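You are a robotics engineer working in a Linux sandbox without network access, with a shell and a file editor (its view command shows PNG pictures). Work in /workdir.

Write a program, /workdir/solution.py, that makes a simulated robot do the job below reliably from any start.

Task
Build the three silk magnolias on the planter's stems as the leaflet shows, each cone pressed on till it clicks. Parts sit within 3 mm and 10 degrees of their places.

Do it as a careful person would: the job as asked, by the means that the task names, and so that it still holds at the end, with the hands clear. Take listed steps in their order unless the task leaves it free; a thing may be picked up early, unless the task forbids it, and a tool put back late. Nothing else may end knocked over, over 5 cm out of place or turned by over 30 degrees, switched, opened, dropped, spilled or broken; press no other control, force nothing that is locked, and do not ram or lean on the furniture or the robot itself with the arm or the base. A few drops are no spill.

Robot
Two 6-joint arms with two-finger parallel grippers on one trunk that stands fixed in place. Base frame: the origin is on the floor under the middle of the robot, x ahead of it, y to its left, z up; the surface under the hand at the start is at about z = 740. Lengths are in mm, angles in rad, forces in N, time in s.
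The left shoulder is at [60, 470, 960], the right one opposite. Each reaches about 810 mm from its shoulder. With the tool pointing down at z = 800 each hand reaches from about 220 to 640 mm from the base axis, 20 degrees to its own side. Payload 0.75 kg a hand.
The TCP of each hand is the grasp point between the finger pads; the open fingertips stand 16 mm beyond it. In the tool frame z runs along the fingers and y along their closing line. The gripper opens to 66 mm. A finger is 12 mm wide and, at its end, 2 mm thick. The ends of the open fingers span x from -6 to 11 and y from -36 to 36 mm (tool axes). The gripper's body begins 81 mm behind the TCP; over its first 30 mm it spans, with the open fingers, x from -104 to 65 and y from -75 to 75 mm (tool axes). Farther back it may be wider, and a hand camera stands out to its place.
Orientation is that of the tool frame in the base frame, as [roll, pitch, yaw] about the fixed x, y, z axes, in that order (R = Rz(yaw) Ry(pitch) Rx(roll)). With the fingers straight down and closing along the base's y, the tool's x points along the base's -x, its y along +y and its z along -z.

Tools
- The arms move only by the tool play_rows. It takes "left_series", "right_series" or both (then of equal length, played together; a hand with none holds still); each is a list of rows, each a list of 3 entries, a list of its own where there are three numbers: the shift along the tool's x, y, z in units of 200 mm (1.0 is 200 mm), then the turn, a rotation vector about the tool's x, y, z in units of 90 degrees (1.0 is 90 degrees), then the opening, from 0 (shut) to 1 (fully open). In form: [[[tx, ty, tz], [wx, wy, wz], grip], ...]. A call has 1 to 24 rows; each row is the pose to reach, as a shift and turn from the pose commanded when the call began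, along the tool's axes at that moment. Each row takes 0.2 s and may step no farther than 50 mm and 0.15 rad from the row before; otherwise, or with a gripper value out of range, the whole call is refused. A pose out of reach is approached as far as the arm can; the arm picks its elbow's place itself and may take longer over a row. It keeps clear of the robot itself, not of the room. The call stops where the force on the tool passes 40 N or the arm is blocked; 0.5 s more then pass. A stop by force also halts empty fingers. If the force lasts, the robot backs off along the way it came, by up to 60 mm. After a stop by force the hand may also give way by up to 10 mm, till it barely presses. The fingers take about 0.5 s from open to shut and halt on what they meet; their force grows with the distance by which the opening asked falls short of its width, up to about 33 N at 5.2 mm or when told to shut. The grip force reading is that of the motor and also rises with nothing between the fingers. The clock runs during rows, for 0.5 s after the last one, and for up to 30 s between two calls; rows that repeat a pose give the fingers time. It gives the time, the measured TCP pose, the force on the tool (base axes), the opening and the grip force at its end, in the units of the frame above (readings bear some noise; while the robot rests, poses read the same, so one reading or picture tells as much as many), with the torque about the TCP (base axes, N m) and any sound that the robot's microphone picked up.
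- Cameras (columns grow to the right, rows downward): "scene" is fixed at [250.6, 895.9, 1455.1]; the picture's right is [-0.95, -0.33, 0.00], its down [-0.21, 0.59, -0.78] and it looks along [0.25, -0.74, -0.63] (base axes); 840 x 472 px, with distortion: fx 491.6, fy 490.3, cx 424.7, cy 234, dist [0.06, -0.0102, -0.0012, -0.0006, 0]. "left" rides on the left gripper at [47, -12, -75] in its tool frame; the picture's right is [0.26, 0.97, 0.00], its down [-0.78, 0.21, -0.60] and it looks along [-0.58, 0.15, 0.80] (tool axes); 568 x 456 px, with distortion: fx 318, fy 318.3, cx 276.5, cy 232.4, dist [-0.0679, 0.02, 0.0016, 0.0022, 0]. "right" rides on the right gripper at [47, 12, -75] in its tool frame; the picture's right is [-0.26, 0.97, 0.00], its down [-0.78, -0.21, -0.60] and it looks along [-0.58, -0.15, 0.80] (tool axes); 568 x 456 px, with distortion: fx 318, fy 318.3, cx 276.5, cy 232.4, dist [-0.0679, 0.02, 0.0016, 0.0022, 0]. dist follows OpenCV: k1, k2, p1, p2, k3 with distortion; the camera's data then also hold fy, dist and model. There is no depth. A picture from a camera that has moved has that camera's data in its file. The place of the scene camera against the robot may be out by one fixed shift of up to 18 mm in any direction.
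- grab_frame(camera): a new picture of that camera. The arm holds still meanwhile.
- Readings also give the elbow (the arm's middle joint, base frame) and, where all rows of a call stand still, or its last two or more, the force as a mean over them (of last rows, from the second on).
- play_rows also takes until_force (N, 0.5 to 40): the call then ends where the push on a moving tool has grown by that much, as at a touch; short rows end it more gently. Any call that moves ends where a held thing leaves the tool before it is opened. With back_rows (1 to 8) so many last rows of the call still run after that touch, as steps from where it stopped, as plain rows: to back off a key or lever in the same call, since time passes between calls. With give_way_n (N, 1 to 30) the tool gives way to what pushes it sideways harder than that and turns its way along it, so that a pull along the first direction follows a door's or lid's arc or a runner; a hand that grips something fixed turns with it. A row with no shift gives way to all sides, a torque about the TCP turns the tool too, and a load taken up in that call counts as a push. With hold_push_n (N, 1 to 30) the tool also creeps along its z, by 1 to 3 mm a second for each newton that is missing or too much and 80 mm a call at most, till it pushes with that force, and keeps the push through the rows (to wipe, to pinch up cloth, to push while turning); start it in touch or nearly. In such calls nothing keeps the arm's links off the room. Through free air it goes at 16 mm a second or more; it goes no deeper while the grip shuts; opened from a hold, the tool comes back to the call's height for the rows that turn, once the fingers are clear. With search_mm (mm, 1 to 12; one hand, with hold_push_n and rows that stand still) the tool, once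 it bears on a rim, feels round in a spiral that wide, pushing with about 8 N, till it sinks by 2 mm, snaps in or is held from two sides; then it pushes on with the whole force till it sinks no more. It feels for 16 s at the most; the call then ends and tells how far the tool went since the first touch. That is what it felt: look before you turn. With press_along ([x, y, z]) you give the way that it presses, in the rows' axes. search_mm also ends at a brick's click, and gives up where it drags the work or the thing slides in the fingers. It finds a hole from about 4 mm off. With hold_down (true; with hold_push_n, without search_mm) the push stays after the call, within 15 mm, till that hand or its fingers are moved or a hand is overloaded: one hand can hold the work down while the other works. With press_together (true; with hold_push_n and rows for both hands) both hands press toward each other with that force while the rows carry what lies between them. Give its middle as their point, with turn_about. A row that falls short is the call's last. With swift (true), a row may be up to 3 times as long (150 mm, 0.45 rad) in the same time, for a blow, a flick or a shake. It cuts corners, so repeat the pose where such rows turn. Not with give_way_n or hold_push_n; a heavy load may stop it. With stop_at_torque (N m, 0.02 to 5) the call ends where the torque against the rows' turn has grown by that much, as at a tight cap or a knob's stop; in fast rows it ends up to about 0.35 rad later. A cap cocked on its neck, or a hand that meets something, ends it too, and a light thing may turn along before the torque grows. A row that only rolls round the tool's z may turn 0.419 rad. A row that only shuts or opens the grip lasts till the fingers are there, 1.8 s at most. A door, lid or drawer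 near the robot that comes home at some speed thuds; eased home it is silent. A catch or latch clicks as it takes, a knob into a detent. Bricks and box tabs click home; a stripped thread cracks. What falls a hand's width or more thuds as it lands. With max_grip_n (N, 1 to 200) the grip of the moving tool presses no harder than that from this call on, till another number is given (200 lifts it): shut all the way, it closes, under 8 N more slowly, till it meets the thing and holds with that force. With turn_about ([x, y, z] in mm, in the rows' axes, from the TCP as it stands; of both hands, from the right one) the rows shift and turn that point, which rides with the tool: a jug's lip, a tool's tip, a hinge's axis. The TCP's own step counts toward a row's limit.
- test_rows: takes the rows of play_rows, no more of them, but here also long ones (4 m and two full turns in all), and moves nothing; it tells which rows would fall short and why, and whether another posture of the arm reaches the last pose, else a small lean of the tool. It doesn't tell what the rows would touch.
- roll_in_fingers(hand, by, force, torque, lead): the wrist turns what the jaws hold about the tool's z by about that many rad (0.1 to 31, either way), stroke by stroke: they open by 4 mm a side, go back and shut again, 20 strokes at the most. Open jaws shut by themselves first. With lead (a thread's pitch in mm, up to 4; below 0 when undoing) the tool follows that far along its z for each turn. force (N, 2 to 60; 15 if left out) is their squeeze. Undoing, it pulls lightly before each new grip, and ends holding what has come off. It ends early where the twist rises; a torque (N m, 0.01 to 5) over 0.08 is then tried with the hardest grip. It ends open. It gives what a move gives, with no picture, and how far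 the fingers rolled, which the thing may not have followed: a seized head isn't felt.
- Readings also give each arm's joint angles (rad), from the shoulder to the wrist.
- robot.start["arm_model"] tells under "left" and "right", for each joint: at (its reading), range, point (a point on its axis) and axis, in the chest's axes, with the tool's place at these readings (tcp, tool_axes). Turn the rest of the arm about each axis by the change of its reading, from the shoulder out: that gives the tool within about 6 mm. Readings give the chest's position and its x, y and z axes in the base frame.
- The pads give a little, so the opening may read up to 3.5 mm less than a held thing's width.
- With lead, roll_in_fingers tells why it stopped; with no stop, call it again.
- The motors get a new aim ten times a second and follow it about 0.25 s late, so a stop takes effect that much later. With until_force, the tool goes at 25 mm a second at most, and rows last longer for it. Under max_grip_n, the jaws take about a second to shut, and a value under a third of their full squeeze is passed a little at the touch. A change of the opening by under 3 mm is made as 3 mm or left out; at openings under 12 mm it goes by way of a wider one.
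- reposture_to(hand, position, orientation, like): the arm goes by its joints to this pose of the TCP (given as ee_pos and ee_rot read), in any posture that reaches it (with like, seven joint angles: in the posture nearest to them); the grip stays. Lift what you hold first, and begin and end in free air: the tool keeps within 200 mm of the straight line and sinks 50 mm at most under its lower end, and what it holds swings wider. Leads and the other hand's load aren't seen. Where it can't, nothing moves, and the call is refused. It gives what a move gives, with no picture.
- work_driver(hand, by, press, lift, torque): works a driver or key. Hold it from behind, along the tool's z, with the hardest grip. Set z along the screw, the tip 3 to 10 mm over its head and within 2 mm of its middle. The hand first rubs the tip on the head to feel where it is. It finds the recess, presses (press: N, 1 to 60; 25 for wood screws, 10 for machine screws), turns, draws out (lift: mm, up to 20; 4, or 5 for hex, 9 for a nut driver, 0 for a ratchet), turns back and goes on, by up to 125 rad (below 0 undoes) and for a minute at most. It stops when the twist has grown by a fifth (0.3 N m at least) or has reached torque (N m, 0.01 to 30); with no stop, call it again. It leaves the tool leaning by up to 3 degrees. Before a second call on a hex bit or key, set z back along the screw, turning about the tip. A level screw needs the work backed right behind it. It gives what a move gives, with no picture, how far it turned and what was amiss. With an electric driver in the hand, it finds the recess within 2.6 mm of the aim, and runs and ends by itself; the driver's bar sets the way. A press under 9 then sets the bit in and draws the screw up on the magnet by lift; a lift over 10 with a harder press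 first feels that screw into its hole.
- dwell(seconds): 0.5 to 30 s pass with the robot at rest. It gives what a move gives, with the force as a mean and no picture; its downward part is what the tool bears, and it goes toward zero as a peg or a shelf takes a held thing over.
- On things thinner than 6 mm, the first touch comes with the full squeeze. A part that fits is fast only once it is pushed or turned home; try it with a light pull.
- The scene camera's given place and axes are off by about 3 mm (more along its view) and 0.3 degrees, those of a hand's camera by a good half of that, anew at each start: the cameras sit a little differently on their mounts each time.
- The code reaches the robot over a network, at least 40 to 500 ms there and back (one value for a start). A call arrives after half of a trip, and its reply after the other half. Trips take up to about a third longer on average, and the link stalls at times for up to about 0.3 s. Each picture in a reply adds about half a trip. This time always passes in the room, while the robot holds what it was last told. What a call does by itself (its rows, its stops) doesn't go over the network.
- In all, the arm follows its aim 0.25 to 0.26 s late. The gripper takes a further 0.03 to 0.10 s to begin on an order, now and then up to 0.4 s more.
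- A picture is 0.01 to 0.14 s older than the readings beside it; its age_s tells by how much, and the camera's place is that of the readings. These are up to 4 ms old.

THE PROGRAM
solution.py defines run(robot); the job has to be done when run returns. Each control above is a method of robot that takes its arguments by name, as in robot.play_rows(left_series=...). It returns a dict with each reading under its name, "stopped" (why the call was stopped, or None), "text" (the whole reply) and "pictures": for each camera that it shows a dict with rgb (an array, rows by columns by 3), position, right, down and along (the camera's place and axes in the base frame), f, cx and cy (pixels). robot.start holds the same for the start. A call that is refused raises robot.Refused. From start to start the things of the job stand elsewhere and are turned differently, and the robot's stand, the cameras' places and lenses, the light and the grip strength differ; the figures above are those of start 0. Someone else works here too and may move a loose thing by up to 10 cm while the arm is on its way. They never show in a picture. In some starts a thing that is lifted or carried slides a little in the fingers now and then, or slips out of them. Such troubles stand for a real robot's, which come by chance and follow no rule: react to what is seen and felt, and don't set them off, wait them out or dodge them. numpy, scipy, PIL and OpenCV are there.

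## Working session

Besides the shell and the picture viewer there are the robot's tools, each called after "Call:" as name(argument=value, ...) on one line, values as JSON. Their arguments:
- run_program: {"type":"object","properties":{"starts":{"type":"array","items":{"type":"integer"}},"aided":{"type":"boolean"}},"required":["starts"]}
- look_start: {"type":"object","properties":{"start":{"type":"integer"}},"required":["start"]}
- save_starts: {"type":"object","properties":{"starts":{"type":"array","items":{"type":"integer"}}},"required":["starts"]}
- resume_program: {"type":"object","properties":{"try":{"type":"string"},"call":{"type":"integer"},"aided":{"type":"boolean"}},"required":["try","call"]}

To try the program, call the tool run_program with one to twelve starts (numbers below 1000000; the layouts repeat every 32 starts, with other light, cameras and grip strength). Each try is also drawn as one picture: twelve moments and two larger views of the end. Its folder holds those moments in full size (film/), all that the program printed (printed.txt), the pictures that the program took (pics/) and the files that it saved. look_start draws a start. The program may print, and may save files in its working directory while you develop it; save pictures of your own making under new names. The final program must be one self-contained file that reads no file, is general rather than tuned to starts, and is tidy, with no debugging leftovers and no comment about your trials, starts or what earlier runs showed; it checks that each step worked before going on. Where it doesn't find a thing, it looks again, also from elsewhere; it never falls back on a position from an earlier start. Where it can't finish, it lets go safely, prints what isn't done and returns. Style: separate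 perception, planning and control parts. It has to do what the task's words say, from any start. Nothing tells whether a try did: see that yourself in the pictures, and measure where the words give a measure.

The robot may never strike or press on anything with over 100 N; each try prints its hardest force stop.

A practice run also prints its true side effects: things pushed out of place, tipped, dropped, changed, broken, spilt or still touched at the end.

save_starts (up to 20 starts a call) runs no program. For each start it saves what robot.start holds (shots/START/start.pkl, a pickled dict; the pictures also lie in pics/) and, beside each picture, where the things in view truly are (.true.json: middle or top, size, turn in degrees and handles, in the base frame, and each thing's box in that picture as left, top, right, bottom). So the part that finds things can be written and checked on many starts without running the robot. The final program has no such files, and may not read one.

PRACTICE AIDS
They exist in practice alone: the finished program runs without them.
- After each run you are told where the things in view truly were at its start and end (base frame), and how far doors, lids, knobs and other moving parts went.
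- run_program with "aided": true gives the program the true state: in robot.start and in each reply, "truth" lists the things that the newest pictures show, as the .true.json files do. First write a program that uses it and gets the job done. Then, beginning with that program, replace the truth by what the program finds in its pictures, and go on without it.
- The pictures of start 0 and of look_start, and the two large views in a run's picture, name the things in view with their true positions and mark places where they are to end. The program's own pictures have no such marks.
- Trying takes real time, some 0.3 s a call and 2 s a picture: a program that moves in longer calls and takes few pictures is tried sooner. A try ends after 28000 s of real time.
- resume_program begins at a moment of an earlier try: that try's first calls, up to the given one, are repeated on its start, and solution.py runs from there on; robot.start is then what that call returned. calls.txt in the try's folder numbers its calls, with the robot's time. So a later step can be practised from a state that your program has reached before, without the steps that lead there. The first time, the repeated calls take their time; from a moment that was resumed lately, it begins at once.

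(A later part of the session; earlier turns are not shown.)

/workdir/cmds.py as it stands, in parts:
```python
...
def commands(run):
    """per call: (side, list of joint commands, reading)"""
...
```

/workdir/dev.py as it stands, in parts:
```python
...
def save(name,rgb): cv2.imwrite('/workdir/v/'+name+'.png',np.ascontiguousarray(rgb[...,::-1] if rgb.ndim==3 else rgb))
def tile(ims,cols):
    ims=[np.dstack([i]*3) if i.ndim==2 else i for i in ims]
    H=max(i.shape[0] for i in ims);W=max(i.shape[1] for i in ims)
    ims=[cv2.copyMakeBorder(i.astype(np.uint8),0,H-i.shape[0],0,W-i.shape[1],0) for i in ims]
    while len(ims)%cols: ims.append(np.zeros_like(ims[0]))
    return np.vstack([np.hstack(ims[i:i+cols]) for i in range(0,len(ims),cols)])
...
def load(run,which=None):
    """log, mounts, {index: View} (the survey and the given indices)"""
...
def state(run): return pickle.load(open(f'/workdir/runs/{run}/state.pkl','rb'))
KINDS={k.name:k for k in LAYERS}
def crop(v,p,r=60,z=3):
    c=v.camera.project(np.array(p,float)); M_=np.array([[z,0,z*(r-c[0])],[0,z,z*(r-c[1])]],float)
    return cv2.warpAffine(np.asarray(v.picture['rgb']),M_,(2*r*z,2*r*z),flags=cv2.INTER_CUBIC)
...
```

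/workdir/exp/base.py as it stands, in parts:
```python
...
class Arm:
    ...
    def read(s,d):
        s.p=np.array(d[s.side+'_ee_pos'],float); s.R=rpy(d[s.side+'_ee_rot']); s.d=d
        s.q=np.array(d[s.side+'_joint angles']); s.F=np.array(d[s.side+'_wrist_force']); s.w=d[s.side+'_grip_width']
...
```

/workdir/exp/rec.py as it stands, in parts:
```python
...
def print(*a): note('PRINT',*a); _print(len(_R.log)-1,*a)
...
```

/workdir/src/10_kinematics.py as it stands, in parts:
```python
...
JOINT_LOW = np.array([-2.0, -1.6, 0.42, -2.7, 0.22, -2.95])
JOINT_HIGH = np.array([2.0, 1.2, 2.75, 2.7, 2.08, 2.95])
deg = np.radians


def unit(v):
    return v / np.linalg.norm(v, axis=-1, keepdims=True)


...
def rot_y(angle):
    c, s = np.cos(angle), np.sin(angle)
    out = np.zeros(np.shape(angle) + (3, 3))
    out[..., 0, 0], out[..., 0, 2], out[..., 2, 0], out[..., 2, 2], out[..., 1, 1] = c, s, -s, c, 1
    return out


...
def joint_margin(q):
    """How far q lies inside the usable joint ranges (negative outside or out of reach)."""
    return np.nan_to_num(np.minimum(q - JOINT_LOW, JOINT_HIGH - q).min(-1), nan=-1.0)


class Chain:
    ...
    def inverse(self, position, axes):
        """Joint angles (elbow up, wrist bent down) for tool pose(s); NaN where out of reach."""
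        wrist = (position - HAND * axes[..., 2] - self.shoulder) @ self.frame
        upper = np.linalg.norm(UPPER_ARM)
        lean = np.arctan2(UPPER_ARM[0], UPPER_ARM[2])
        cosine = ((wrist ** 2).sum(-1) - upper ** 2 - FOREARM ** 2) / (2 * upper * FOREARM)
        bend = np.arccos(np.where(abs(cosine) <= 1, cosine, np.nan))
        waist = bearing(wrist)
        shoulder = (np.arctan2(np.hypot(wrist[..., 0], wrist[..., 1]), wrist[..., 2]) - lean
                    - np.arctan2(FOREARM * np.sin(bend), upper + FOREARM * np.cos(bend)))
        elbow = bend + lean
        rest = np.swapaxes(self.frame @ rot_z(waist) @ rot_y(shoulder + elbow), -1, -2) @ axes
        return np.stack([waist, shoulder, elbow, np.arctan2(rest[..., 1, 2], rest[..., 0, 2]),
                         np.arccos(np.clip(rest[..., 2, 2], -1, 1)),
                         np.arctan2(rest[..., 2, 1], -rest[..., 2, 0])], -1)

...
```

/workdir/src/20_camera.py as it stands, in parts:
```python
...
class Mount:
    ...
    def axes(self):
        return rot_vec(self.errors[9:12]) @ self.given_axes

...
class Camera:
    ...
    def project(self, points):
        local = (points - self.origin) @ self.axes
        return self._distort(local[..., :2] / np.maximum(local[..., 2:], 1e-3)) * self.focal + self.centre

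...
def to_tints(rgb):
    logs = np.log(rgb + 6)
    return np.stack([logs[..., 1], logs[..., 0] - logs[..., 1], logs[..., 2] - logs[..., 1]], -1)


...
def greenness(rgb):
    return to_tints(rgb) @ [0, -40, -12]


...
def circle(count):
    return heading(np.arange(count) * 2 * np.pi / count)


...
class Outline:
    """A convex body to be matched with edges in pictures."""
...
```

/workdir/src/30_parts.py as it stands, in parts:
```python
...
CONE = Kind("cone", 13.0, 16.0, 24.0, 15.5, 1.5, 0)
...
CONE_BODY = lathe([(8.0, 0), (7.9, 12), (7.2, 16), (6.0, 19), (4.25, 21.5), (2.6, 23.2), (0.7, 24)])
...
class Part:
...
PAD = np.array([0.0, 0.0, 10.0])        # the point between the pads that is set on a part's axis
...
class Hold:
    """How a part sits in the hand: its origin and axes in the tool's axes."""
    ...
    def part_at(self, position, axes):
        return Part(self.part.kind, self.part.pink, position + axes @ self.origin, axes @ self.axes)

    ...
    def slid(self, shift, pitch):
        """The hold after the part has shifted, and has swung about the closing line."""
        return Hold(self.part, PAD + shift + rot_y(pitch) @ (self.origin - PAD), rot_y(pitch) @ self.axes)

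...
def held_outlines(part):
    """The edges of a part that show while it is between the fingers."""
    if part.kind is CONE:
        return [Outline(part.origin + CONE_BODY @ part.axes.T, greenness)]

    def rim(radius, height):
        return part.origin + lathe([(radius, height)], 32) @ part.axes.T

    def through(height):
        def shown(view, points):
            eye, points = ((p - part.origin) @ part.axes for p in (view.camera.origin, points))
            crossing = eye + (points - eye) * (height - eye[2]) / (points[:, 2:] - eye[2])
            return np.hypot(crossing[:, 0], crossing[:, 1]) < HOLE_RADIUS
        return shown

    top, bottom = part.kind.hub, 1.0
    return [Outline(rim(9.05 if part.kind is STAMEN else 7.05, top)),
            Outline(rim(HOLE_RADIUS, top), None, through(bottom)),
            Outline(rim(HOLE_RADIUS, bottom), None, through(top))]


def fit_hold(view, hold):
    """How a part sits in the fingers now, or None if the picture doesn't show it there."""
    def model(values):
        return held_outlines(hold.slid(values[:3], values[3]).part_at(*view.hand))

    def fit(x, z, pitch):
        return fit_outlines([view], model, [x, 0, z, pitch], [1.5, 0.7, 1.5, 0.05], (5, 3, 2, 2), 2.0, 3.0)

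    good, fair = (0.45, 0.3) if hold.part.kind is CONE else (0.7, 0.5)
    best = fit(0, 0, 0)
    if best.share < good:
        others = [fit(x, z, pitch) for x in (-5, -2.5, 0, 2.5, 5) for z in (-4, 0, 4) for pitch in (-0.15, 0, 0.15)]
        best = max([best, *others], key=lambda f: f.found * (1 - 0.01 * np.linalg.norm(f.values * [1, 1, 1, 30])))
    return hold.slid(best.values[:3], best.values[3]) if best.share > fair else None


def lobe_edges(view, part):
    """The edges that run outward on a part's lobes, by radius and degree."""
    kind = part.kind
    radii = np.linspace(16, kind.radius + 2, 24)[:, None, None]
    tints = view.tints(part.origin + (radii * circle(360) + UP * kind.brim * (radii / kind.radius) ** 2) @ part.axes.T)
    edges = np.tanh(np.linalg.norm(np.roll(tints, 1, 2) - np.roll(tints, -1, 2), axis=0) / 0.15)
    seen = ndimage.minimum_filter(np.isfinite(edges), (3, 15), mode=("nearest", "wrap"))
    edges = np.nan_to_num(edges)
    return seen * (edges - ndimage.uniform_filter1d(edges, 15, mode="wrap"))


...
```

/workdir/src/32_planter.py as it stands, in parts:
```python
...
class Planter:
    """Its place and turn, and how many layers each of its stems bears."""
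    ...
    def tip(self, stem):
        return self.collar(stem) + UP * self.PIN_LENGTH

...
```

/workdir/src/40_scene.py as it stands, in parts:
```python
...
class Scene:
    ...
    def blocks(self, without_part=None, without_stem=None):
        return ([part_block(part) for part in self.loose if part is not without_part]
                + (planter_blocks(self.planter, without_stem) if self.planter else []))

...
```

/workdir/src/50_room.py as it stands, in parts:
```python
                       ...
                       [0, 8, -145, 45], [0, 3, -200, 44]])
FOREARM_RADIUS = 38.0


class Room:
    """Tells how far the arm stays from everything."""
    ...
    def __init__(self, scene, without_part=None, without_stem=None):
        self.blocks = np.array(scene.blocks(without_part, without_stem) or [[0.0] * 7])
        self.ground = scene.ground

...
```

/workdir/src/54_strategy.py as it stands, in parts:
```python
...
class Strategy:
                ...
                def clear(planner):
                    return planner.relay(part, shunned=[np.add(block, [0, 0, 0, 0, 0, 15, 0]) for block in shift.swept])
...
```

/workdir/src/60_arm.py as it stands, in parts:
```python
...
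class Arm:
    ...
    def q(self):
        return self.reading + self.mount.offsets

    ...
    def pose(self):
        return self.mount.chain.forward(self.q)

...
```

View /workdir/v/a.png

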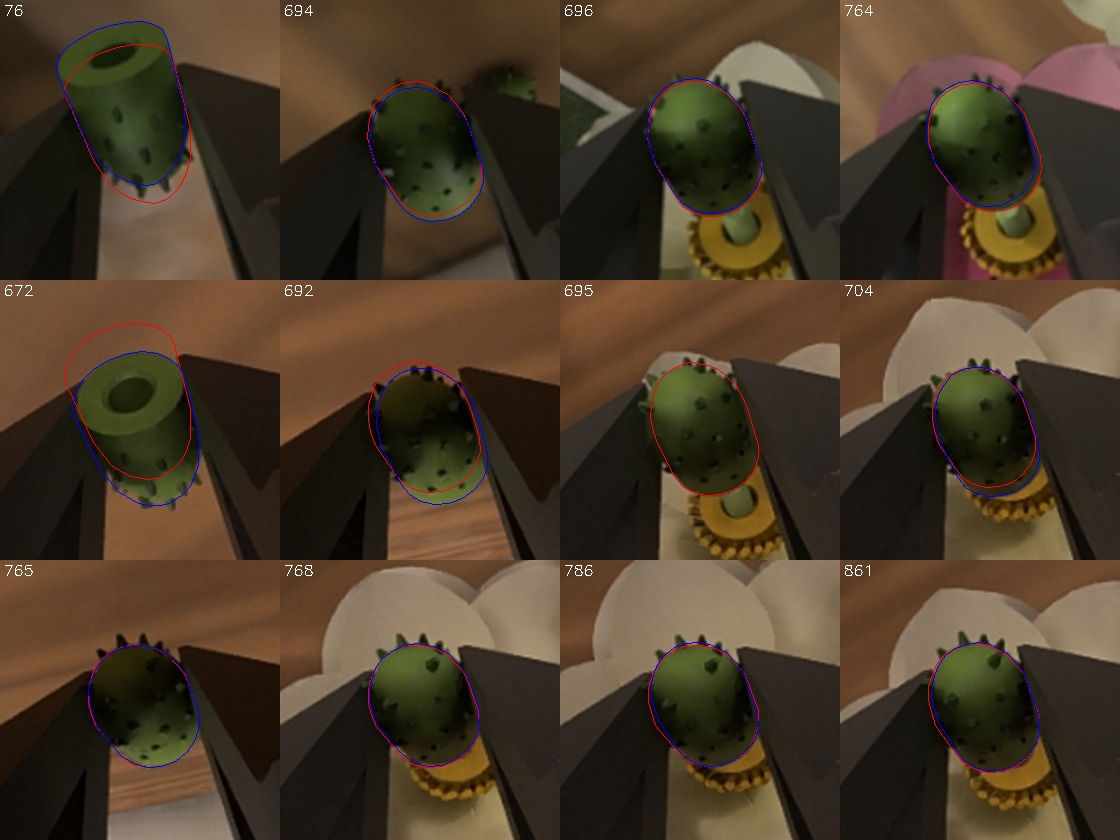

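```bash
cd /workdir; sed -n 236,262p runs/015_start25/notes.txt | cut -c1-150; sed -n 68,80p runs/015_start25/notes.txt | cut -c1-150; cat > t5.py <<'EOF'
from cmds import *
L,out=commands('015_start25')
for i in list(range(744,749))+list(range(757,772)):
    if i in out: s,qs,rd,d=out[i]; print(i,s,len(qs),d[s+'_ee_pos'],d[s+'_grip_width'],d[s+'_finger_force'],d['t'])
L,M,V=load('015_start25',range(747,790))
for i in V:
    if i>700: print(i,[(t['centre'],t['tilt']) for t in V[i].truth if 'stamen' in t['name']])
EOF
export OMP_NUM_THREADS=1 OPENBLAS_NUM_THREADS=1; python3 t5.py 2>&1 | grep -v -i warn
```

```text
726 1068 look right [ 274.  -71. 1120.] missing []
729 1075 look left [ 520.  211. 1080.] missing []
732 1082 look right [ 497. -220. 1144.] missing []
735 1089 look left [ 565.  175. 1142.] missing []
735 1089 planter 4 [465.16  26.51   2.43] 291 0.86 [([469.0, 27.0, 847.0], 139.0, 0)]
736 1095 MOVE stamen ring [ 353. -201.] right [180.  25.] -> -1 0.5
738 1098   refind (array([-0.2,  0.1]), '0') TRUE d[3. 0. 0.] yaw112 tilt0
746 1107   hold (array([ 0.2,  0.3, -0.4]), '0.7') w 21.1 TRUE d[ 2.  0. -0.] yaw112 tilt0
747 1112 EVENT stopped in row 18 (right hand): the held thing left the tool; the commanded pose is now the measured one thud
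747 1112 PRINT the right arm was stopped: stopped in row 18 (right hand): the held thing left the tool; the commanded pose is now the measured one
751 1122 look right [ 544. -172. 1090.] missing [('stamen ring', False, 1)]
753 1127 look right [ 510. -257. 1070.] missing [('stamen ring', False, 1)]
753 1127 MOVE stamen ring [ 539. -114.] right [70. 40.] -> -1 6.1
755 1134   refind (array([ 0.5, -0.6]), '0') TRUE d[2. 1. 0.] yaw76 tilt180
762 1143 PRINT the fingers missed the stamen ring
764 1150 SHIFT left [465.16  26.51   2.43] [484.31  42.58   2.43]
771 1161 PRINT the fingers missed the middle pin
775 1170 look right [ 270.  -73. 1127.] missing []
778 1178 look left [ 520.  211. 1077.] missing []
781 1185 look right [ 494. -220. 1150.] missing []
784 1192 look left [ 566.  175. 1141.] missing []
784 1192 planter 4 [465.03  26.54   2.43] 308 0.91 [([469.0, 27.0, 847.0], 139.0, 0)]
784 1192 SHIFT left [465.03  26.54   2.43] [484.19  42.61   2.43]
792 1211 PRINT the fingers missed the middle pin
796 1220 look right [ 271.  -73. 1127.] missing []
799 1228 look left [ 523.  211. 1078.] missing []
802 1234 look right [ 495. -220. 1150.] missing []
234 355   pin [-0.   0.6]
235 357   sink [ 0.6 -0.5 -4.1]
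235 357   entered [ 0.6 -0.5 -4.1] pinerr [-0.69 -0.2   0.  ]
236 360   lower [-0.2  0.4  0.5]
239 361   turn 0 spin 0 (0.72) colour 1 (0.69) TRUE d[4. 2. 6.] yaw0 tilt1
241 368 MOVE narrow petal ring [ 368. -208.] right [220.  25.] -> -1 0.5
243 370   refind None TRUE d[ 57. -18.  10.] yaw-2 tilt0
243 370 PRINT the narrow petal ring isn't where it was
245 374 look right [ 315. -286. 1079.] missing [('narrow petal ring', False, 1)]
247 379 look right [ 396. -252. 1079.] missing [('narrow petal ring', False, 1)]
247 379 MOVE narrow petal ring [ 422. -227.] right [280.  25.] -> -1 0.6
249 382   refind (array([-0. ,  0.2]), '1') TRUE d[ 3.  1. 10.] yaw-1 tilt0
255 390   hold (array([ 0.2,  0.4, -0.1]), '-0.2') w 12.4 TRUE d[ 3.  2. 10.] yaw-4 tilt0
744 right 1 [357.0, -193.8, 761.3] 21.1 32.4 1105.4
745 right 7 [358.2, -192.4, 815.0] 21.1 32.8 1107.4
747 right 24 [504.1, -102.5, 1023.8] 0.0 26.2 1112.2
748 right 1 [504.2, -102.4, 1023.8] 30.1 0.1 1113.2
757 right 8 [547.2, -118.4, 770.5] 30.1 0.1 1138.2
758 right 2 [545.2, -121.3, 767.4] 30.1 0.0 1139.2
759 right 2 [546.7, -120.9, 768.1] 30.1 0.0 1140.2
760 right 2 [545.8, -120.6, 767.9] 30.1 0.1 1141.2
761 right 1 [545.1, -120.9, 767.3] 0.0 26.5 1142.2
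762 right 1 [544.8, -120.7, 767.3] 30.1 0.0 1143.2
763 right 6 [548.8, -118.7, 825.4] 30.1 0.0 1145.0
764 right 14 [359.6, -444.3, 1079.5] 66.0 0.0 1149.5
765 left 17 [464.6, 19.7, 990.0] 49.9 0.1 1153.6
766 left 8 [463.2, 19.6, 950.8] 20.1 0.1 1155.8
767 left 2 [460.7, 21.4, 948.4] 19.8 0.1 1156.8
768 left 2 [460.9, 21.3, 948.9] 20.1 0.1 1157.8
769 left 2 [461.1, 21.3, 949.4] 20.1 0.0 1158.8
770 left 1 [462.0, 21.5, 950.0] 12.1 33.1 1159.8
771 left 1 [462.1, 20.5, 950.7] 20.1 0.0 1160.7
751 [([375.0, 108.0, 896.0], 0), ([542.0, -113.0, 745.0], 180), ([277.0, 123.0, 745.0], 0)]
753 [([375.0, 108.0, 896.0], 0), ([542.0, -113.0, 745.0], 180), ([277.0, 123.0, 745.0], 0)]
755 [([375.0, 108.0, 896.0], 0), ([542.0, -113.0, 745.0], 180), ([277.0, 123.0, 745.0], 0)]
775 [([375.0, 108.0, 896.0], 0), ([542.0, -113.0, 745.0], 180), ([277.0, 123.0, 745.0], 0)]
778 [([375.0, 108.0, 896.0], 0), ([542.0, -113.0, 745.0], 180), ([277.0, 123.0, 745.0], 0)]
781 [([375.0, 108.0, 896.0], 0), ([542.0, -113.0, 745.0], 180), ([277.0, 123.0, 745.0], 0)]
784 [([375.0, 108.0, 896.0], 0), ([542.0, -113.0, 745.0], 180), ([277.0, 123.0, 745.0], 0)]
```

```bash
cd /workdir; export OMP_NUM_THREADS=1 OPENBLAS_NUM_THREADS=1; python3 cmds.py 015_start21 384 404 2>&1 | grep -v -i warn | cut -c1-170; grep -A14 "^4[0-9][0-9] .*MOVE stamen" runs/015_start25/notes.txt | cut -c1-110 | head -24;  python3 cmds.py 015_start25 448 462 2>&1 | grep -v -i warn | cut -c1-170
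```

```text
[ 1.    0.49  1.35 -0.22  0.94 -2.59]
384 r 2 dcmd [0. 0. 0. 0. 0. 0.] dq [0. 0. 0. 0. 0. 0.] lag [ -8.  -3. -20.   5.   9.   4.] [388.2, -22.1, 934.5] [3.2, 5.5, 1.4]
385 grab_frame
386 r 2 dcmd [ -0.  -2.   0.  -0. -14.   0.] dq [  0.  -1.   1.   3. -12.   1.] lag [ -8.  -4. -21.   3.   7.   4.] [388.5, -20.0, 935.3] [0.4, 0.6, 1.1]
387 r 2 dcmd [  0.  -1.  -0. -11.   4.   0.] dq [ 0.  1. -0. -8.  6.  1.] lag [ -9.  -6. -21.  -0.   5.   3.] [389.1, -21.5, 934.9] [-4.1, -8.1, -2.3]
388 r 2 dcmd [-0.  0. -0.  8.  1. -0.] dq [-0.  1. -2. -2.  2.  1.] lag [ -8.  -6. -19.  10.   5.   2.] [389.5, -21.7, 935.1] [-2.7, -4.4, -1.7]
389 r 2 dcmd [0. 1. 0. 1. 2. 0.] dq [-0. -2.  2.  8.  4. -3.] lag [ -8.  -4. -21.   2.   2.   5.] [388.0, -22.2, 934.8] [-2.4, -2.1, 0.8]
390 r 2 dcmd [ 0. -1.  0. -7. -8.  0.] dq [ 0.  1. -1. -4. -6.  2.] lag [ -8.  -6. -20.  -2.   0.   3.] [389.0, -21.1, 935.2] [-0.3, -0.2, 0.8]
391 r 5 dcmd [ 0. 14.  0. -0.  0.  0.] dq [-0.  8. -0. -6.  1.  0.] lag [ -8.   1. -19.   5.  -1.   3.] [389.8, -22.0, 931.2] [-4.1, -5.7, 0.9]
392 r 5 dcmd [ 0. -1.  0. -0. -0.  0.] dq [ 0.  0. -0. -3. -2.  4.] lag [ -8.  -1. -19.   8.   1.  -1.] [390.3, -21.8, 931.5] [-4.2, -6.6, 0.5]
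393 r 4 dcmd [ -1. -32. -26.  36.  40.  -8.] dq [ -0.  -5. -24.  37.  36. -11.] lag [ -9. -28. -21.   7.   5.   2.] [385.8, -19.7, 939.1] [0.2, 1.5, -6.8]
394 grab_frame
395 r 4 dcmd [ -3.  30.  21.  -2. -20.   4.] dq [  0.   0.  14.  -2. -17.   2.] lag [-12.   1. -14.   7.   2.   4.] [385.4, -19.8, 935.2] [1.2, 3.1, 2.6]
396 r 2 dcmd [  0.  -4.   0. -39.  -9.   0.] dq [ -2.  -1.   2. -37.  -5.   5.] lag [-10.  -2. -16.   6.  -2.  -1.] [391.4, -22.9, 936.4] [-1.1, -2.0, 2.2]
397 r 2 dcmd [-0. -1. -0.  9. -3.  0.] dq [ 0. -0.  0.  5. -8. -2.] lag [-10.  -3. -16.  10.   3.   1.] [391.3, -21.1, 936.8] [0.0, 0.6, 2.0]
398 r 2 dcmd [ 0. -0.  0.  0.  6.  0.] dq [-0.  1.  1.  1.  8.  1.] lag [-10.  -4. -17.   9.   1.  -0.] [390.5, -22.7, 935.3] [-4.8, -6.2, -1.2]
399 r 2 dcmd [ 0. -0. -0.  1. -7.  0.] dq [-0. -1.  1.  4. -2.  1.] lag [-10.  -3. -19.   6.  -4.  -1.] [390.1, -22.4, 935.4] [-4.8, -7.3, 0.3]
400 r 2 dcmd [ 0. -1.  0.  1. -2.  0.] dq [ 0.  0. -3.  1. -1. -1.] lag [-10.  -4. -16.   6.  -5.  -0.] [390.3, -21.6, 936.1] [-5.7, -9.5, -2.3]
401 r 5 dcmd [ 0. 13.  0.  0. -0.  0.] dq [-0.  6. -0.  1. -9. -2.] lag [ -9.   2. -16.   5.   4.   1.] [391.0, -20.2, 933.4] [-2.6, -2.5, 2.0]
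402 r 5 dcmd [-0. -3. -0.  0.  0.  0.] dq [-0.  1. -2. -0.  8. -0.] lag [ -9.  -2. -14.   5.  -5.   2.] [390.7, -21.2, 933.0] [-6.1, -8.5, -0.2]
403 r 4 dcmd [  3. -34. -20.  29.  35.   0.] dq [  1.  -7. -22.  19.  32.   3.] lag [ -7. -29. -12.  14.  -2.  -1.] [388.0, -20.0, 941.6] [4.5, 6.2, -3.2]
429 662 MOVE stamen ring [ 352. -143.] right [180.  25.] -> -1 0.6
431 665   refind (array([-1.3, -0. ]), '0') TRUE d[4. 0. 0.] yaw94 tilt0
439 675   hold (array([-0.1,  0.3, -0.5]), '0.2') w 22.6 TRUE d[ 3.  0. -0.] yaw94 tilt1
442 684   hold (array([-0. ,  0. , -0.1]), '0.2') w 22.6 TRUE d[ 4.  1. -1.] yaw94 tilt1
449 691   pin None
456 699   sink [1.9 0.9 5.6]
457 701   sink [3.2 1.2 4.6]
459 702   hold (array([-0. ,  0.1,  0. ]), '-0.2') w 22.6 TRUE d[ 3.  1. -1.] yaw94 tilt0
466 710   sink [4.7 2.5 7. ]
467 712   sink [4.6 1.9 9.3]
469 713   hold (array([-0.,  0., -0.]), '-0.3') w 22.6 TRUE d[ 3.  1. -0.] yaw95 tilt0
476 721   sink [2.3 3.3 7.7]
477 723   sink [2.1 2.9 5.2]
479 724   hold (array([-0.1,  0. ,  0.1]), '-0.9') w 22.6 TRUE d[ 3.  1. -1.] yaw95 tilt1
486 732   sink [ 0.9  3.7 11.7]
[0.63 0.86 0.67 0.2  1.19 2.76]
448 r 2 dcmd [0. 0. 0. 0. 0. 0.] dq [0. 0. 0. 0. 0. 0.] lag [  5.   2. -31.  -5.  13.  -4.] [560.4, -58.5, 944.2] [-12.6, -9.5, -2.4]
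449 grab_frame
450 r 4 dcmd [  0.  14. -18.  -9.  23.   0.] dq [  0.   7. -13. -15.  19.  -2.] lag [  5.   9. -36.   1.  17.  -2.] [560.7, -61.3, 942.5] [-9.9, -7.4, -0.8]
451 r 2 dcmd [  0.  -7.   0.  11. -11.   0.] dq [ -0.   2. -17.   5.   5.   1.] lag [  5.   0. -19.   7.   2.  -3.] [561.7, -59.4, 947.7] [-6.0, -5.1, -0.8]
452 r 2 dcmd [-0.  8. -0.  0. 14.  0.] dq [-0.  8. -4. 11. 13. -3.] lag [  5.  -0. -15.  -3.   2.  -1.] [559.1, -59.0, 943.4] [-8.0, -5.8, -1.3]
453 r 2 dcmd [ 0.  3.  0. -3.  4. -0.] dq [ 1.  0. 12. -4. -8. -0.] lag [  5.   2. -28.  -3.  14.  -1.] [558.8, -59.7, 939.1] [10.1, 6.3, 4.5]
454 r 2 dcmd [ 0. -5. -0. -2.  0.  0.] dq [ 0. -0. -1.  0.  4. -1.] lag [  5.  -3. -27.  -4.   9.  -0.] [558.2, -60.0, 939.2] [-14.5, -10.6, -4.4]
455 r 2 dcmd [  0.   0.   0.  -0. -17.  -0.] dq [ -1.  -0.   1.  -4. -18.  -1.] lag [  5.  -3. -28.  -1.  10.   1.] [561.4, -59.2, 940.0] [12.2, 9.0, 4.5]
456 r 5 dcmd [ 0. 10. -0.  0.  0.  0.] dq [ 1. -0.  3. -1.  1.  2.] lag [  5.   7. -31.  -0.   9.  -1.] [560.6, -59.4, 938.9] [0.3, 1.0, 1.7]
457 r 5 dcmd [-0. -8.  0.  0. -0.  0.] dq [-1.  2.  1.  0. -7. -1.] lag [  5.  -2. -33.  -1.  16.   0.] [561.8, -59.2, 937.9] [13.4, 9.9, 3.2]
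458 r 3 dcmd [  0.   3. -20.  -7.  29.   5.] dq [ 1. -3. -5. -7. 21.  5.] lag [  5.   3. -48.  -1.  25.   1.] [559.7, -61.2, 939.8] [2.3, 1.6, 0.5]
459 grab_frame
460 r 3 dcmd [  0.   3.  11.   8. -16.  -8.] dq [ 0.  2. -9.  9.  2. -5.] lag [  5.   4. -28.  -3.   6.  -2.] [559.6, -59.2, 942.0] [-17.2, -12.8, -2.4]
461 r 2 dcmd [ -0.  -4.   0.  -4. -12.  -0.] dq [ -1.   1.  -5.  -5. -12.  -2.] lag [  5.   0. -24.  -2.   6.  -0.] [562.8, -58.6, 944.1] [-2.2, -1.8, 0.4]
```

```bash
cd /workdir; cat > t6.py <<'EOF'
from dev import *
ims=[]
for run,idx in (('015_start25',[442,449,459,489]),('015_start21',[379,385,394,404])):
    L,M,V=load(run,idx); S,H=state(run); st=S[max(k for k in S if k<idx[0])]; pl=Planter(*st['planter'])
    for i in idx:
        n,p,o,a=H[max(k for k in H if k<=i)]; h=Hold(Part(KINDS[n],p,o,a),o,a); v=V[i]; part=h.part_at(*v.hand)
        r,z=90,2;im=crop(v,part.middle,r,z); c=v.camera.project(part.middle); q=(v.camera.project(pl.tip(-1))-c+r)*z
        cv2.circle(im,tuple(q.astype(int)),2,(255,0,0),-1)
        cv2.putText(im,'%d %s'%(i,(part.origin-pl.tip(-1)).round(1)),(3,15),0,0.5,(255,255,255)); ims.append(im)
    print([(t['name'],t['centre'],t['tilt']) for t in v.truth if t['centre'][2]>800 and np.linalg.norm(t['centre'][:2]-pl.tip(-1)[:2])<20],pl.tip(-1))
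save('a',tile(ims,4))
EOF
export OMP_NUM_THREADS=1 OPENBLAS_NUM_THREADS=1; python3 t6.py
```

```text
[('leaf pair', [562.0, -54.0, 861.0], 0), ('stamen ring', [564.0, -55.0, 928.0], 1), ('wide petal ring', [564.0, -55.0, 878.0], 0), ('narrow petal ring', [562.0, -56.0, 895.0], 0)] [558.96 -54.61 910.  ]
[('wide petal ring', [390.0, -12.0, 878.0], 0), ('narrow petal ring', [390.0, -12.0, 895.0], 0), ('stamen ring', [389.0, -11.0, 926.0], 1), ('leaf pair', [390.0, -13.0, 861.0], 0)] [389.5  -13.74 910.  ]
```

View /workdir/v/a.png

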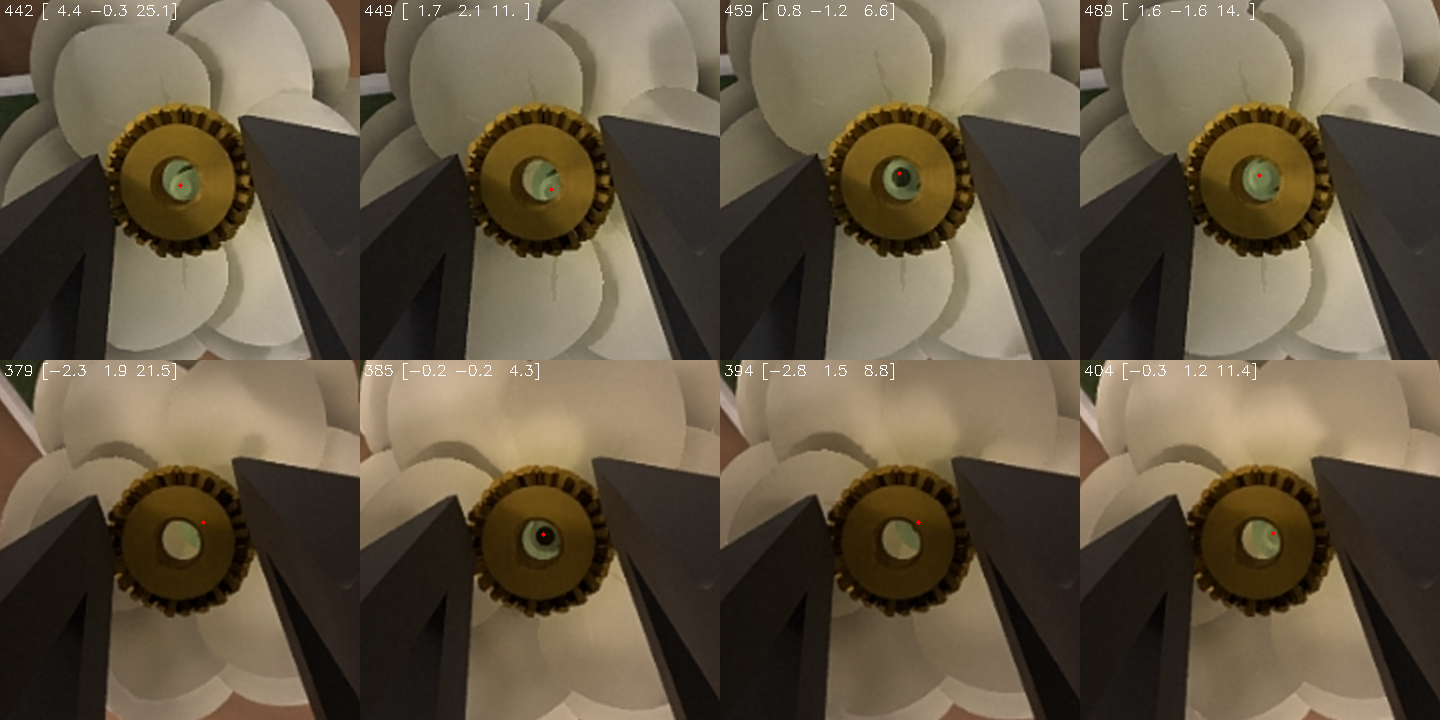

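```bash
cd /workdir; ls runs/015_start25 runs/015_start25/film | tr '\n' ' '; python3 - <<'EOF'
import pickle
L=pickle.load(open('runs/015_start25/log.pkl','rb'))
m=L[0][2]['arm_model']['right']
print(m.keys() if isinstance(m,dict) else m)
for j in m['joints']: print(j['range'])
print(L[366][2]['text'][:900]); print(L[747][2]['text'][:300]); print([k for k in L[366][2]])
EOF
```

```text
runs/015_start25: calls.txt film film.png log.pkl notes.txt pics printed.txt solution.py state.pkl  runs/015_start25/film: 00_0s.png 01_53s.png 02_112s.png 03_185s.png 04_290s.png 05_460s.png 06_639s.png 07_835s.png 08_1030s.png 09_1270s.png 10_1567s.png 11_1914s.png dict_keys(['at', 'range', 'point', 'axis', 'slides', 'tcp', 'tool_axes'])Traceback (most recent call last):
  File "<stdin>", line 5, in <module>
KeyError: 'joints'
```

```bash
cd /workdir; python3 - <<'EOF'
import pickle
L=pickle.load(open('runs/015_start25/log.pkl','rb'))
m=L[0][2]['arm_model']['right']
print(m['range'],m['at'])
print(L[366][2]['text'][:500]); print([k for k in L[366][2]]); print(L[366][2]['right_joint angles'])
EOF
```

```text
[[-3.05433, 3.05433], [-1.81514, 1.22173], [0.0, 0.0], [0.03491, 3.10669], [-3.05433, 3.05433], [-1.8326, 2.19911], [-3.05433, 3.05433]] [0.89204, 0.20996, 0.0, 1.45211, 0.00122, 1.49226, 0.88628]
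t: 551.6
left_ee_pos: [361.4, 446.7, 1069.5]
left_ee_rot: [3.103, 0.412, 1.99]
left_wrist_force: [5.3, 0.5, 0.6]
left_ft_torque: [0.14, -0.16, 0.09]
left_grip_width: 66.0
left_finger_force: 0.2
left_joint angles: [-0.176, -0.307, 0.0, 1.916, 0.394, 1.401, -1.363]
left_elbow: [27.0, 464.0, 1264.1]
right_ee_pos: [272.8, 120.4, 804.2]
right_ee_rot: [-3.096, -0.52, 0.646]
right_wrist_force: [-0.9, -0.1, 6.0]
right_ft_torque: [-0.46, 0.34, -0.09]
right_grip_width: 30.1
right_finger_force: 0.2
right_j
['stopped', 'text', 't', 'left_ee_pos', 'left_ee_rot', 'left_wrist_force', 'left_ft_torque', 'left_grip_width', 'left_finger_force', 'left_joint angles', 'left_elbow', 'right_ee_pos', 'right_ee_rot', 'right_wrist_force', 'right_ft_torque', 'right_grip_width', 'right_finger_force', 'right_joint angles', 'right_elbow', 'right hand out of reach, approached as far as the arm can', "right joints allow a turn about the tool's z of", 'chest position', 'chest axes', 'truth', 'pictures']
[1.311, 0.885, 0.0, 1.122, -0.419, 0.73, -2.231]
```

```bash
cd /workdir; python3 - <<'EOF'
def sub(f,a,b,n=1):
    s=open('src/'+f).read(); assert s.count(a)>=1,(f,a); open('src/'+f,'w').write(s.replace(a,b) if n==0 else s.replace(a,b,n))
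sub('10_kinematics.py','''JOINT_HIGH = np.array([2.0, 1.2, 2.75, 2.7, 2.08, 2.95])
''','''JOINT_HIGH = np.array([2.0, 1.2, 2.75, 2.7, 2.08, 2.95])
# The ranges that no command may leave.
STOP_LOW = np.array([-3.03, -1.8, 0.28, -3.03, 0.05, -3.03])
STOP_HIGH = np.array([3.03, 1.215, 3.08, 3.03, 2.18, 3.03])
''')
sub('10_kinematics.py','''    """How far q lies inside the usable joint ranges (negative outside or out of reach)."""
    return np.nan_to_num(np.minimum(q - JOINT_LOW, JOINT_HIGH - q).min(-1), nan=-1.0)''','''    """How far q lies inside the usable joint ranges (negative outside or out of reach)."""
    return np.minimum(q - JOINT_LOW, JOINT_HIGH - q).min(-1)''')
sub('10_kinematics.py','for tool pose(s); NaN where out of reach."""','for tool pose(s); stretched where out of reach."""')
sub('10_kinematics.py','np.arccos(np.where(abs(cosine) <= 1, cosine, np.nan))','np.arccos(np.clip(cosine, -1, 1))')
sub('50_room.py','''FOREARM_RADIUS = 38.0
''','''FOREARM_RADIUS = 38.0
# The robot's own deck and the feet of its arms, as blocks.
ROBOT_BLOCKS = [(0, 0, 0, 205, 700, 0, 826), (60, 470, 0, 0, 0, 100, 1010), (60, -470, 0, 0, 0, 100, 1010)]
''')
sub('50_room.py','np.array(scene.blocks(without_part, without_stem) or [[0.0] * 7])','np.array(scene.blocks(without_part, without_stem) + ROBOT_BLOCKS)')
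sub('30_parts.py','''        """The hold after the part has shifted, and has swung about the closing line."""
        return Hold(self.part, PAD + shift + rot_y(pitch) @ (self.origin - PAD), rot_y(pitch) @ self.axes)''','''        """The hold after the part has shifted (across its hole, along the closing line, along its hole),
        and has swung about the closing line."""
        along = self.axes[:, 2]
        shift = shift @ np.array([np.cross([0, 1, 0], along), [0, 1, 0], along])
        return Hold(self.part, PAD + shift + rot_y(pitch) @ (self.origin - PAD), rot_y(pitch) @ self.axes)''')
sub('30_parts.py','''    def fit(x, z, pitch):
        return fit_outlines([view], model, [x, 0, z, pitch], [1.5, 0.7, 1.5, 0.05], (5, 3, 2, 2), 2.0, 3.0)

    good, fair = (0.45, 0.3) if hold.part.kind is CONE else (0.7, 0.5)
    best = fit(0, 0, 0)
    if best.share < good:
        others = [fit(x, z, pitch) for x in (-5, -2.5, 0, 2.5, 5) for z in (-4, 0, 4) for pitch in (-0.15, 0, 0.15)]
        best = max([best, *others], key=lambda f: f.found * (1 - 0.01 * np.linalg.norm(f.values * [1, 1, 1, 30])))
    return hold.slid(best.values[:3], best.values[3]) if best.share > fair else None''','''    def fit(across, along, pitch):
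        return fit_outlines([view], model, [across, 0, along, pitch], leeway, (5, 3, 2, 2), 2.0, 3.0)

    if hold.part.kind is CONE:      # seen nearly end on, and apt to be squeezed along its length
        good, fair, leeway, guesses = 0.6, 0.25, [0.15, 0.5, 3, 0.01], product([0], range(-6, 7, 3), [0])
    else:
        good, fair, leeway = 0.7, 0.5, [1.5, 0.7, 1.5, 0.05]
        guesses = product((-5, -2.5, 0, 2.5, 5), (-4, 0, 4), (-0.15, 0, 0.15))
    best = fit(0, 0, 0)
    if best.share < good:
        best = max([best, *(fit(*guess) for guess in guesses)],
                   key=lambda f: f.found * (1 - 0.01 * np.linalg.norm(f.values * [1, 1, 1, 30])))
    return hold.slid(best.values[:3], best.values[3]) if best.share > fair else None''')
EOF
cat > t7.py <<'EOF'
from dev import *
import re,dev
_fo=fit_outlines; FL=[]
def fit_outlines(*a,**k):
    r=_fo(*a,**k); FL.append(r); return r
dev.fit_outlines=fit_outlines
def both(rgb): return greenness(rgb)*0.7-8*to_tints(rgb)[...,0]
_ho=held_outlines
for run,off in (('015_start7',[5,-1,0]),('015_start21',[-.5,.7,0]),('015_start25',[3.5,1.3,0])):
    H=state(run)[1]; N=open(f'runs/{run}/notes.txt').read().split('\n'); groups=[]
    for l in N:
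        if 'MOVE' in l: groups.append([])
        if '  hold' in l and H[int(l.split()[0])][0]=='cone': groups[-1].append(int(l.split()[0]))
    groups=[g[:2] for g in groups if g][:8]
    L,M,V=load(run,sum(groups,[]))
    for g in groups:
        n,p,o,a=H[g[0]]; h=Hold(Part(CONE,False,o,a),o,a)
        for i in g:
            v=V[i]; s=''
            t=min([t for t in v.truth if 'cone' in t['name']],key=lambda t:np.linalg.norm(t['centre']-h.part_at(*v.hand).middle))
            def err(h):
                p=h.part_at(*v.hand); d=(t['centre']-p.middle-off)@v.hand[1]; al=h.axes[:,2]; return np.round([d@np.cross([0,1,0],al),d@al],1)
            for c in (greenness,None,both):
                dev.held_outlines=lambda part:[Outline(part.origin + CONE_BODY @ part.axes.T, c)]
                FL.clear(); f=fit_hold(v,h); s+=' | %s %.2f'%(f and err(f),max(x.share for x in FL))
            print(run[9:],i,'prior',err(h),s)
EOF
export OMP_NUM_THREADS=1 OPENBLAS_NUM_THREADS=1; python3 t7.py
```

```text
7 76 prior [ 0.6 -4.3]  | [ 0.6 -0.6] 0.64 | [ 0.6 -0.5] 0.65 | [ 0.6 -0.5] 0.57
7 694 prior [0.1 0.1]  | [0.1 2.8] 0.48 | [0.2 2.1] 0.59 | [0.2 2.1] 0.28
7 696 prior [0.7 0.7]  | [0.8 2.2] 0.49 | [0.7 1.9] 0.56 | [0.7 2.1] 0.51
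7 743 prior [-0.  -0.8]  | [-0.1 -1.4] 0.58 | [-0.  -1.3] 0.71 | [-0.  -1.4] 0.62
7 762 prior [-0.6  0.9]  | [-0.6  3.5] 0.48 | [-0.6  2.2] 0.67 | [-0.6  3.6] 0.41
7 764 prior [ 0.6 -0.7]  | [0.6 0.1] 0.45 | [0.6 0.3] 0.66 | [0.6 0. ] 0.45
21 50 prior [ 0.6 -1.1]  | [ 0.6 -0.5] 0.56 | [ 0.6 -0.4] 0.70 | [ 0.6 -0.5] 0.53
21 672 prior [-1.2  3.6]  | [-1.2 -1.9] 0.57 | [-1.2 -1.8] 0.60 | [-1.2 -1.9] 0.52
21 692 prior [ 1.4 -0.2]  | [1.4 7.1] 0.46 | [1.4 2.9] 0.53 | [1.4 3.5] 0.35
21 695 prior [ 1.2 -0.7]  | [1.2 3.4] 0.32 | [1.2 2.5] 0.54 | [1.2 2.8] 0.34
21 765 prior [-1.3 -0.4]  | [-1.3 -0.8] 0.59 | [-1.2 -1. ] 0.63 | [-1.2 -0.4] 0.56
21 768 prior [-1.4 -1. ]  | [-1.4 -1.3] 0.33 | [-1.4 -1.6] 0.61 | [-1.4 -1.5] 0.41
21 858 prior [1.2 1.7]  | [1.2 3.3] 0.52 | [1.1 2.6] 0.73 | [1.2 2.8] 0.41
21 861 prior [-0.1  0.6]  | [-0.1  1.8] 0.40 | [-0.2  1.4] 0.60 | [-0.2  1.8] 0.49
21 947 prior [-0.1 -0.5]  | [-0.   0.2] 0.52 | [-0.1  0.6] 0.76 | [-0.1  0.4] 0.60
21 950 prior [-0.4 -0.9]  | [-0.4  0.3] 0.42 | [-0.5  0. ] 0.79 | [-0.4  0.3] 0.61
21 1038 prior [ 0.2 -1. ]  | [ 0.2 -0.1] 0.66 | [0.1 0.2] 0.75 | [ 0.2 -0.1] 0.66
21 1041 prior [-0.8 -0.7]  | [-0.8  0.5] 0.44 | [-0.8  0.5] 0.72 | [-0.8  0.4] 0.63
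21 1127 prior [ 0.7 -1. ]  | [0.7 0.1] 0.60 | [0.7 0.3] 0.68 | [0.7 0.3] 0.54
21 1130 prior [-0.9 -0.7]  | [-0.9  1. ] 0.33 | [-0.9  0.7] 0.79 | [-0.9  0.8] 0.55
25 1099 prior [-0.4  0.4]  | [-0.3  1. ] 0.51 | [-0.4  1.1] 0.51 | [-0.3  1. ] 0.58
25 1102 prior [-0.6  0. ]  | [-0.6  0.5] 0.47 | [-0.6  0.1] 0.57 | [-0.6  0.7] 0.51
25 1132 prior [-0.4 -0.2]  | [-0.4 -0.4] 0.65 | [-0.4 -0.2] 0.84 | [-0.4 -0.4] 0.62
25 1149 prior [0.6 0.1]  | [0.6 2.4] 0.43 | [ 0.6 -2.5] 0.45 | [0.6 2.5] 0.33
25 1152 prior [ 1.9 -0.4]  | [1.9 0.9] 0.43 | [1.9 1.3] 0.54 | [1.9 2.2] 0.38
```

```bash
cd /workdir; cat > ed.py <<'EOF'
def sub(f,a,b,n=1):
    s=open('/workdir/src/'+f).read(); assert s.count(a)>=1,(f,a); open('/workdir/src/'+f,'w').write(s.replace(a,b) if n==0 else s.replace(a,b,n))
def between(f,a,b,new):
    s=open('/workdir/src/'+f).read(); i=s.index(a); j=s.index(b,i) if b else len(s); open('/workdir/src/'+f,'w').write(s[:i]+new+s[j:])
EOF
python3 - <<'EOF'
from ed import *
between('30_parts.py','        """The hold after the part has shifted (across','        return Hold(self.part, PAD + shift','''        """The hold after the part has shifted, and has swung about the closing line."""
''')
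between('30_parts.py','def fit_hold(view, hold):','def lobe_edges','''def fit_hold(view, hold):
    """How a part sits in the fingers now, or None if the picture doesn't show it there."""
    away = unit((PAD - view.mount.place) * [1, 0, 1])
    ways = np.array([np.cross([0, 1, 0], away), [0, 1, 0], away])

    def slid(values):
        return hold.slid(values[:3] @ ways, values[3])

    def fit(up, depth, pitch):
        return fit_outlines([view], lambda values: held_outlines(slid(values).part_at(*view.hand)),
                            [up, 0, depth, pitch], leeway, (5, 3, 2, 2), 2.0, 3.0)

    if hold.part.kind is CONE:      # its outline tells little of its distance and swing
        good, fair, leeway, depths, pitches = 0.6, 0.35, [1.5, 0.5, 0.1, 0.01], [0], [0]
    else:
        good, fair, leeway, depths, pitches = 0.7, 0.5, [1.5, 0.7, 1.5, 0.05], [-4, 0, 4], [-0.15, 0, 0.15]
    best = fit(0, 0, 0)
    if best.share < good:
        best = max([best, *(fit(*guess) for guess in product((-5, -2.5, 0, 2.5, 5), depths, pitches))],
                   key=lambda f: f.found * (1 - 0.01 * np.linalg.norm(f.values * [1, 1, 1, 30])))
    return slid(best.values) if best.share > fair else None


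''')
sub('30_parts.py','''        return [Outline(part.origin + CONE_BODY @ part.axes.T, greenness)]

    def rim''','''        return [Outline(part.origin + CONE_BODY @ part.axes.T)]

    def rim''')
EOF
sed -i 's/for c in (greenness,None,both):/for c in (None,):/' t7.py; export OMP_NUM_THREADS=1 OPENBLAS_NUM_THREADS=1; python3 t7.py | paste - - 
```

```text
7 76 prior [ 0.6 -4.3]  | [-1.5 -1.5] 0.52	7 694 prior [0.1 0.1]  | [-0.6  0.4] 0.59
7 696 prior [0.7 0.7]  | [0.3 0.9] 0.70	7 743 prior [-0.  -0.8]  | [ 0.2 -1.2] 0.72
7 762 prior [-0.6  0.9]  | [-1.2  1.2] 0.71	7 764 prior [ 0.6 -0.7]  | [ 0.1 -0.5] 0.74
21 50 prior [ 0.6 -1.1]  | [ 0.2 -0.6] 0.70	21 672 prior [-1.2  3.6]  | [1.8 0.7] 0.68
21 692 prior [ 1.4 -0.2]  | [-0.1  0.5] 0.50	21 695 prior [ 1.2 -0.7]  | [-0.7  0.1] 0.52
21 765 prior [-1.3 -0.4]  | [-1.  -0.5] 0.55	21 768 prior [-1.4 -1. ]  | [-1.1 -1.1] 0.56
21 858 prior [1.2 1.7]  | [0.7 2. ] 0.70	21 861 prior [-0.1  0.6]  | [-0.6  0.9] 0.65
21 947 prior [-0.1 -0.5]  | [-0.5 -0.3] 0.75	21 950 prior [-0.4 -0.9]  | [-0.8 -0.7] 0.80
21 1038 prior [ 0.2 -1. ]  | [-0.3 -0.8] 0.76	21 1041 prior [-0.8 -0.7]  | [-1.2 -0.5] 0.67
21 1127 prior [ 0.7 -1. ]  | [ 0.2 -0.7] 0.63	21 1130 prior [-0.9 -0.7]  | [-1.4 -0.4] 0.69
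25 1099 prior [-0.4  0.4]  | [-0.7  0.5] 0.57	25 1102 prior [-0.6  0. ]  | [-0.9  0.2] 0.53
25 1132 prior [-0.4 -0.2]  | [-0.4 -0.2] 0.80	25 1149 prior [0.6 0.1]  | [-0.2  0.5] 0.57
25 1152 prior [ 1.9 -0.4]  | [ 1.2 -0. ] 0.54	
```

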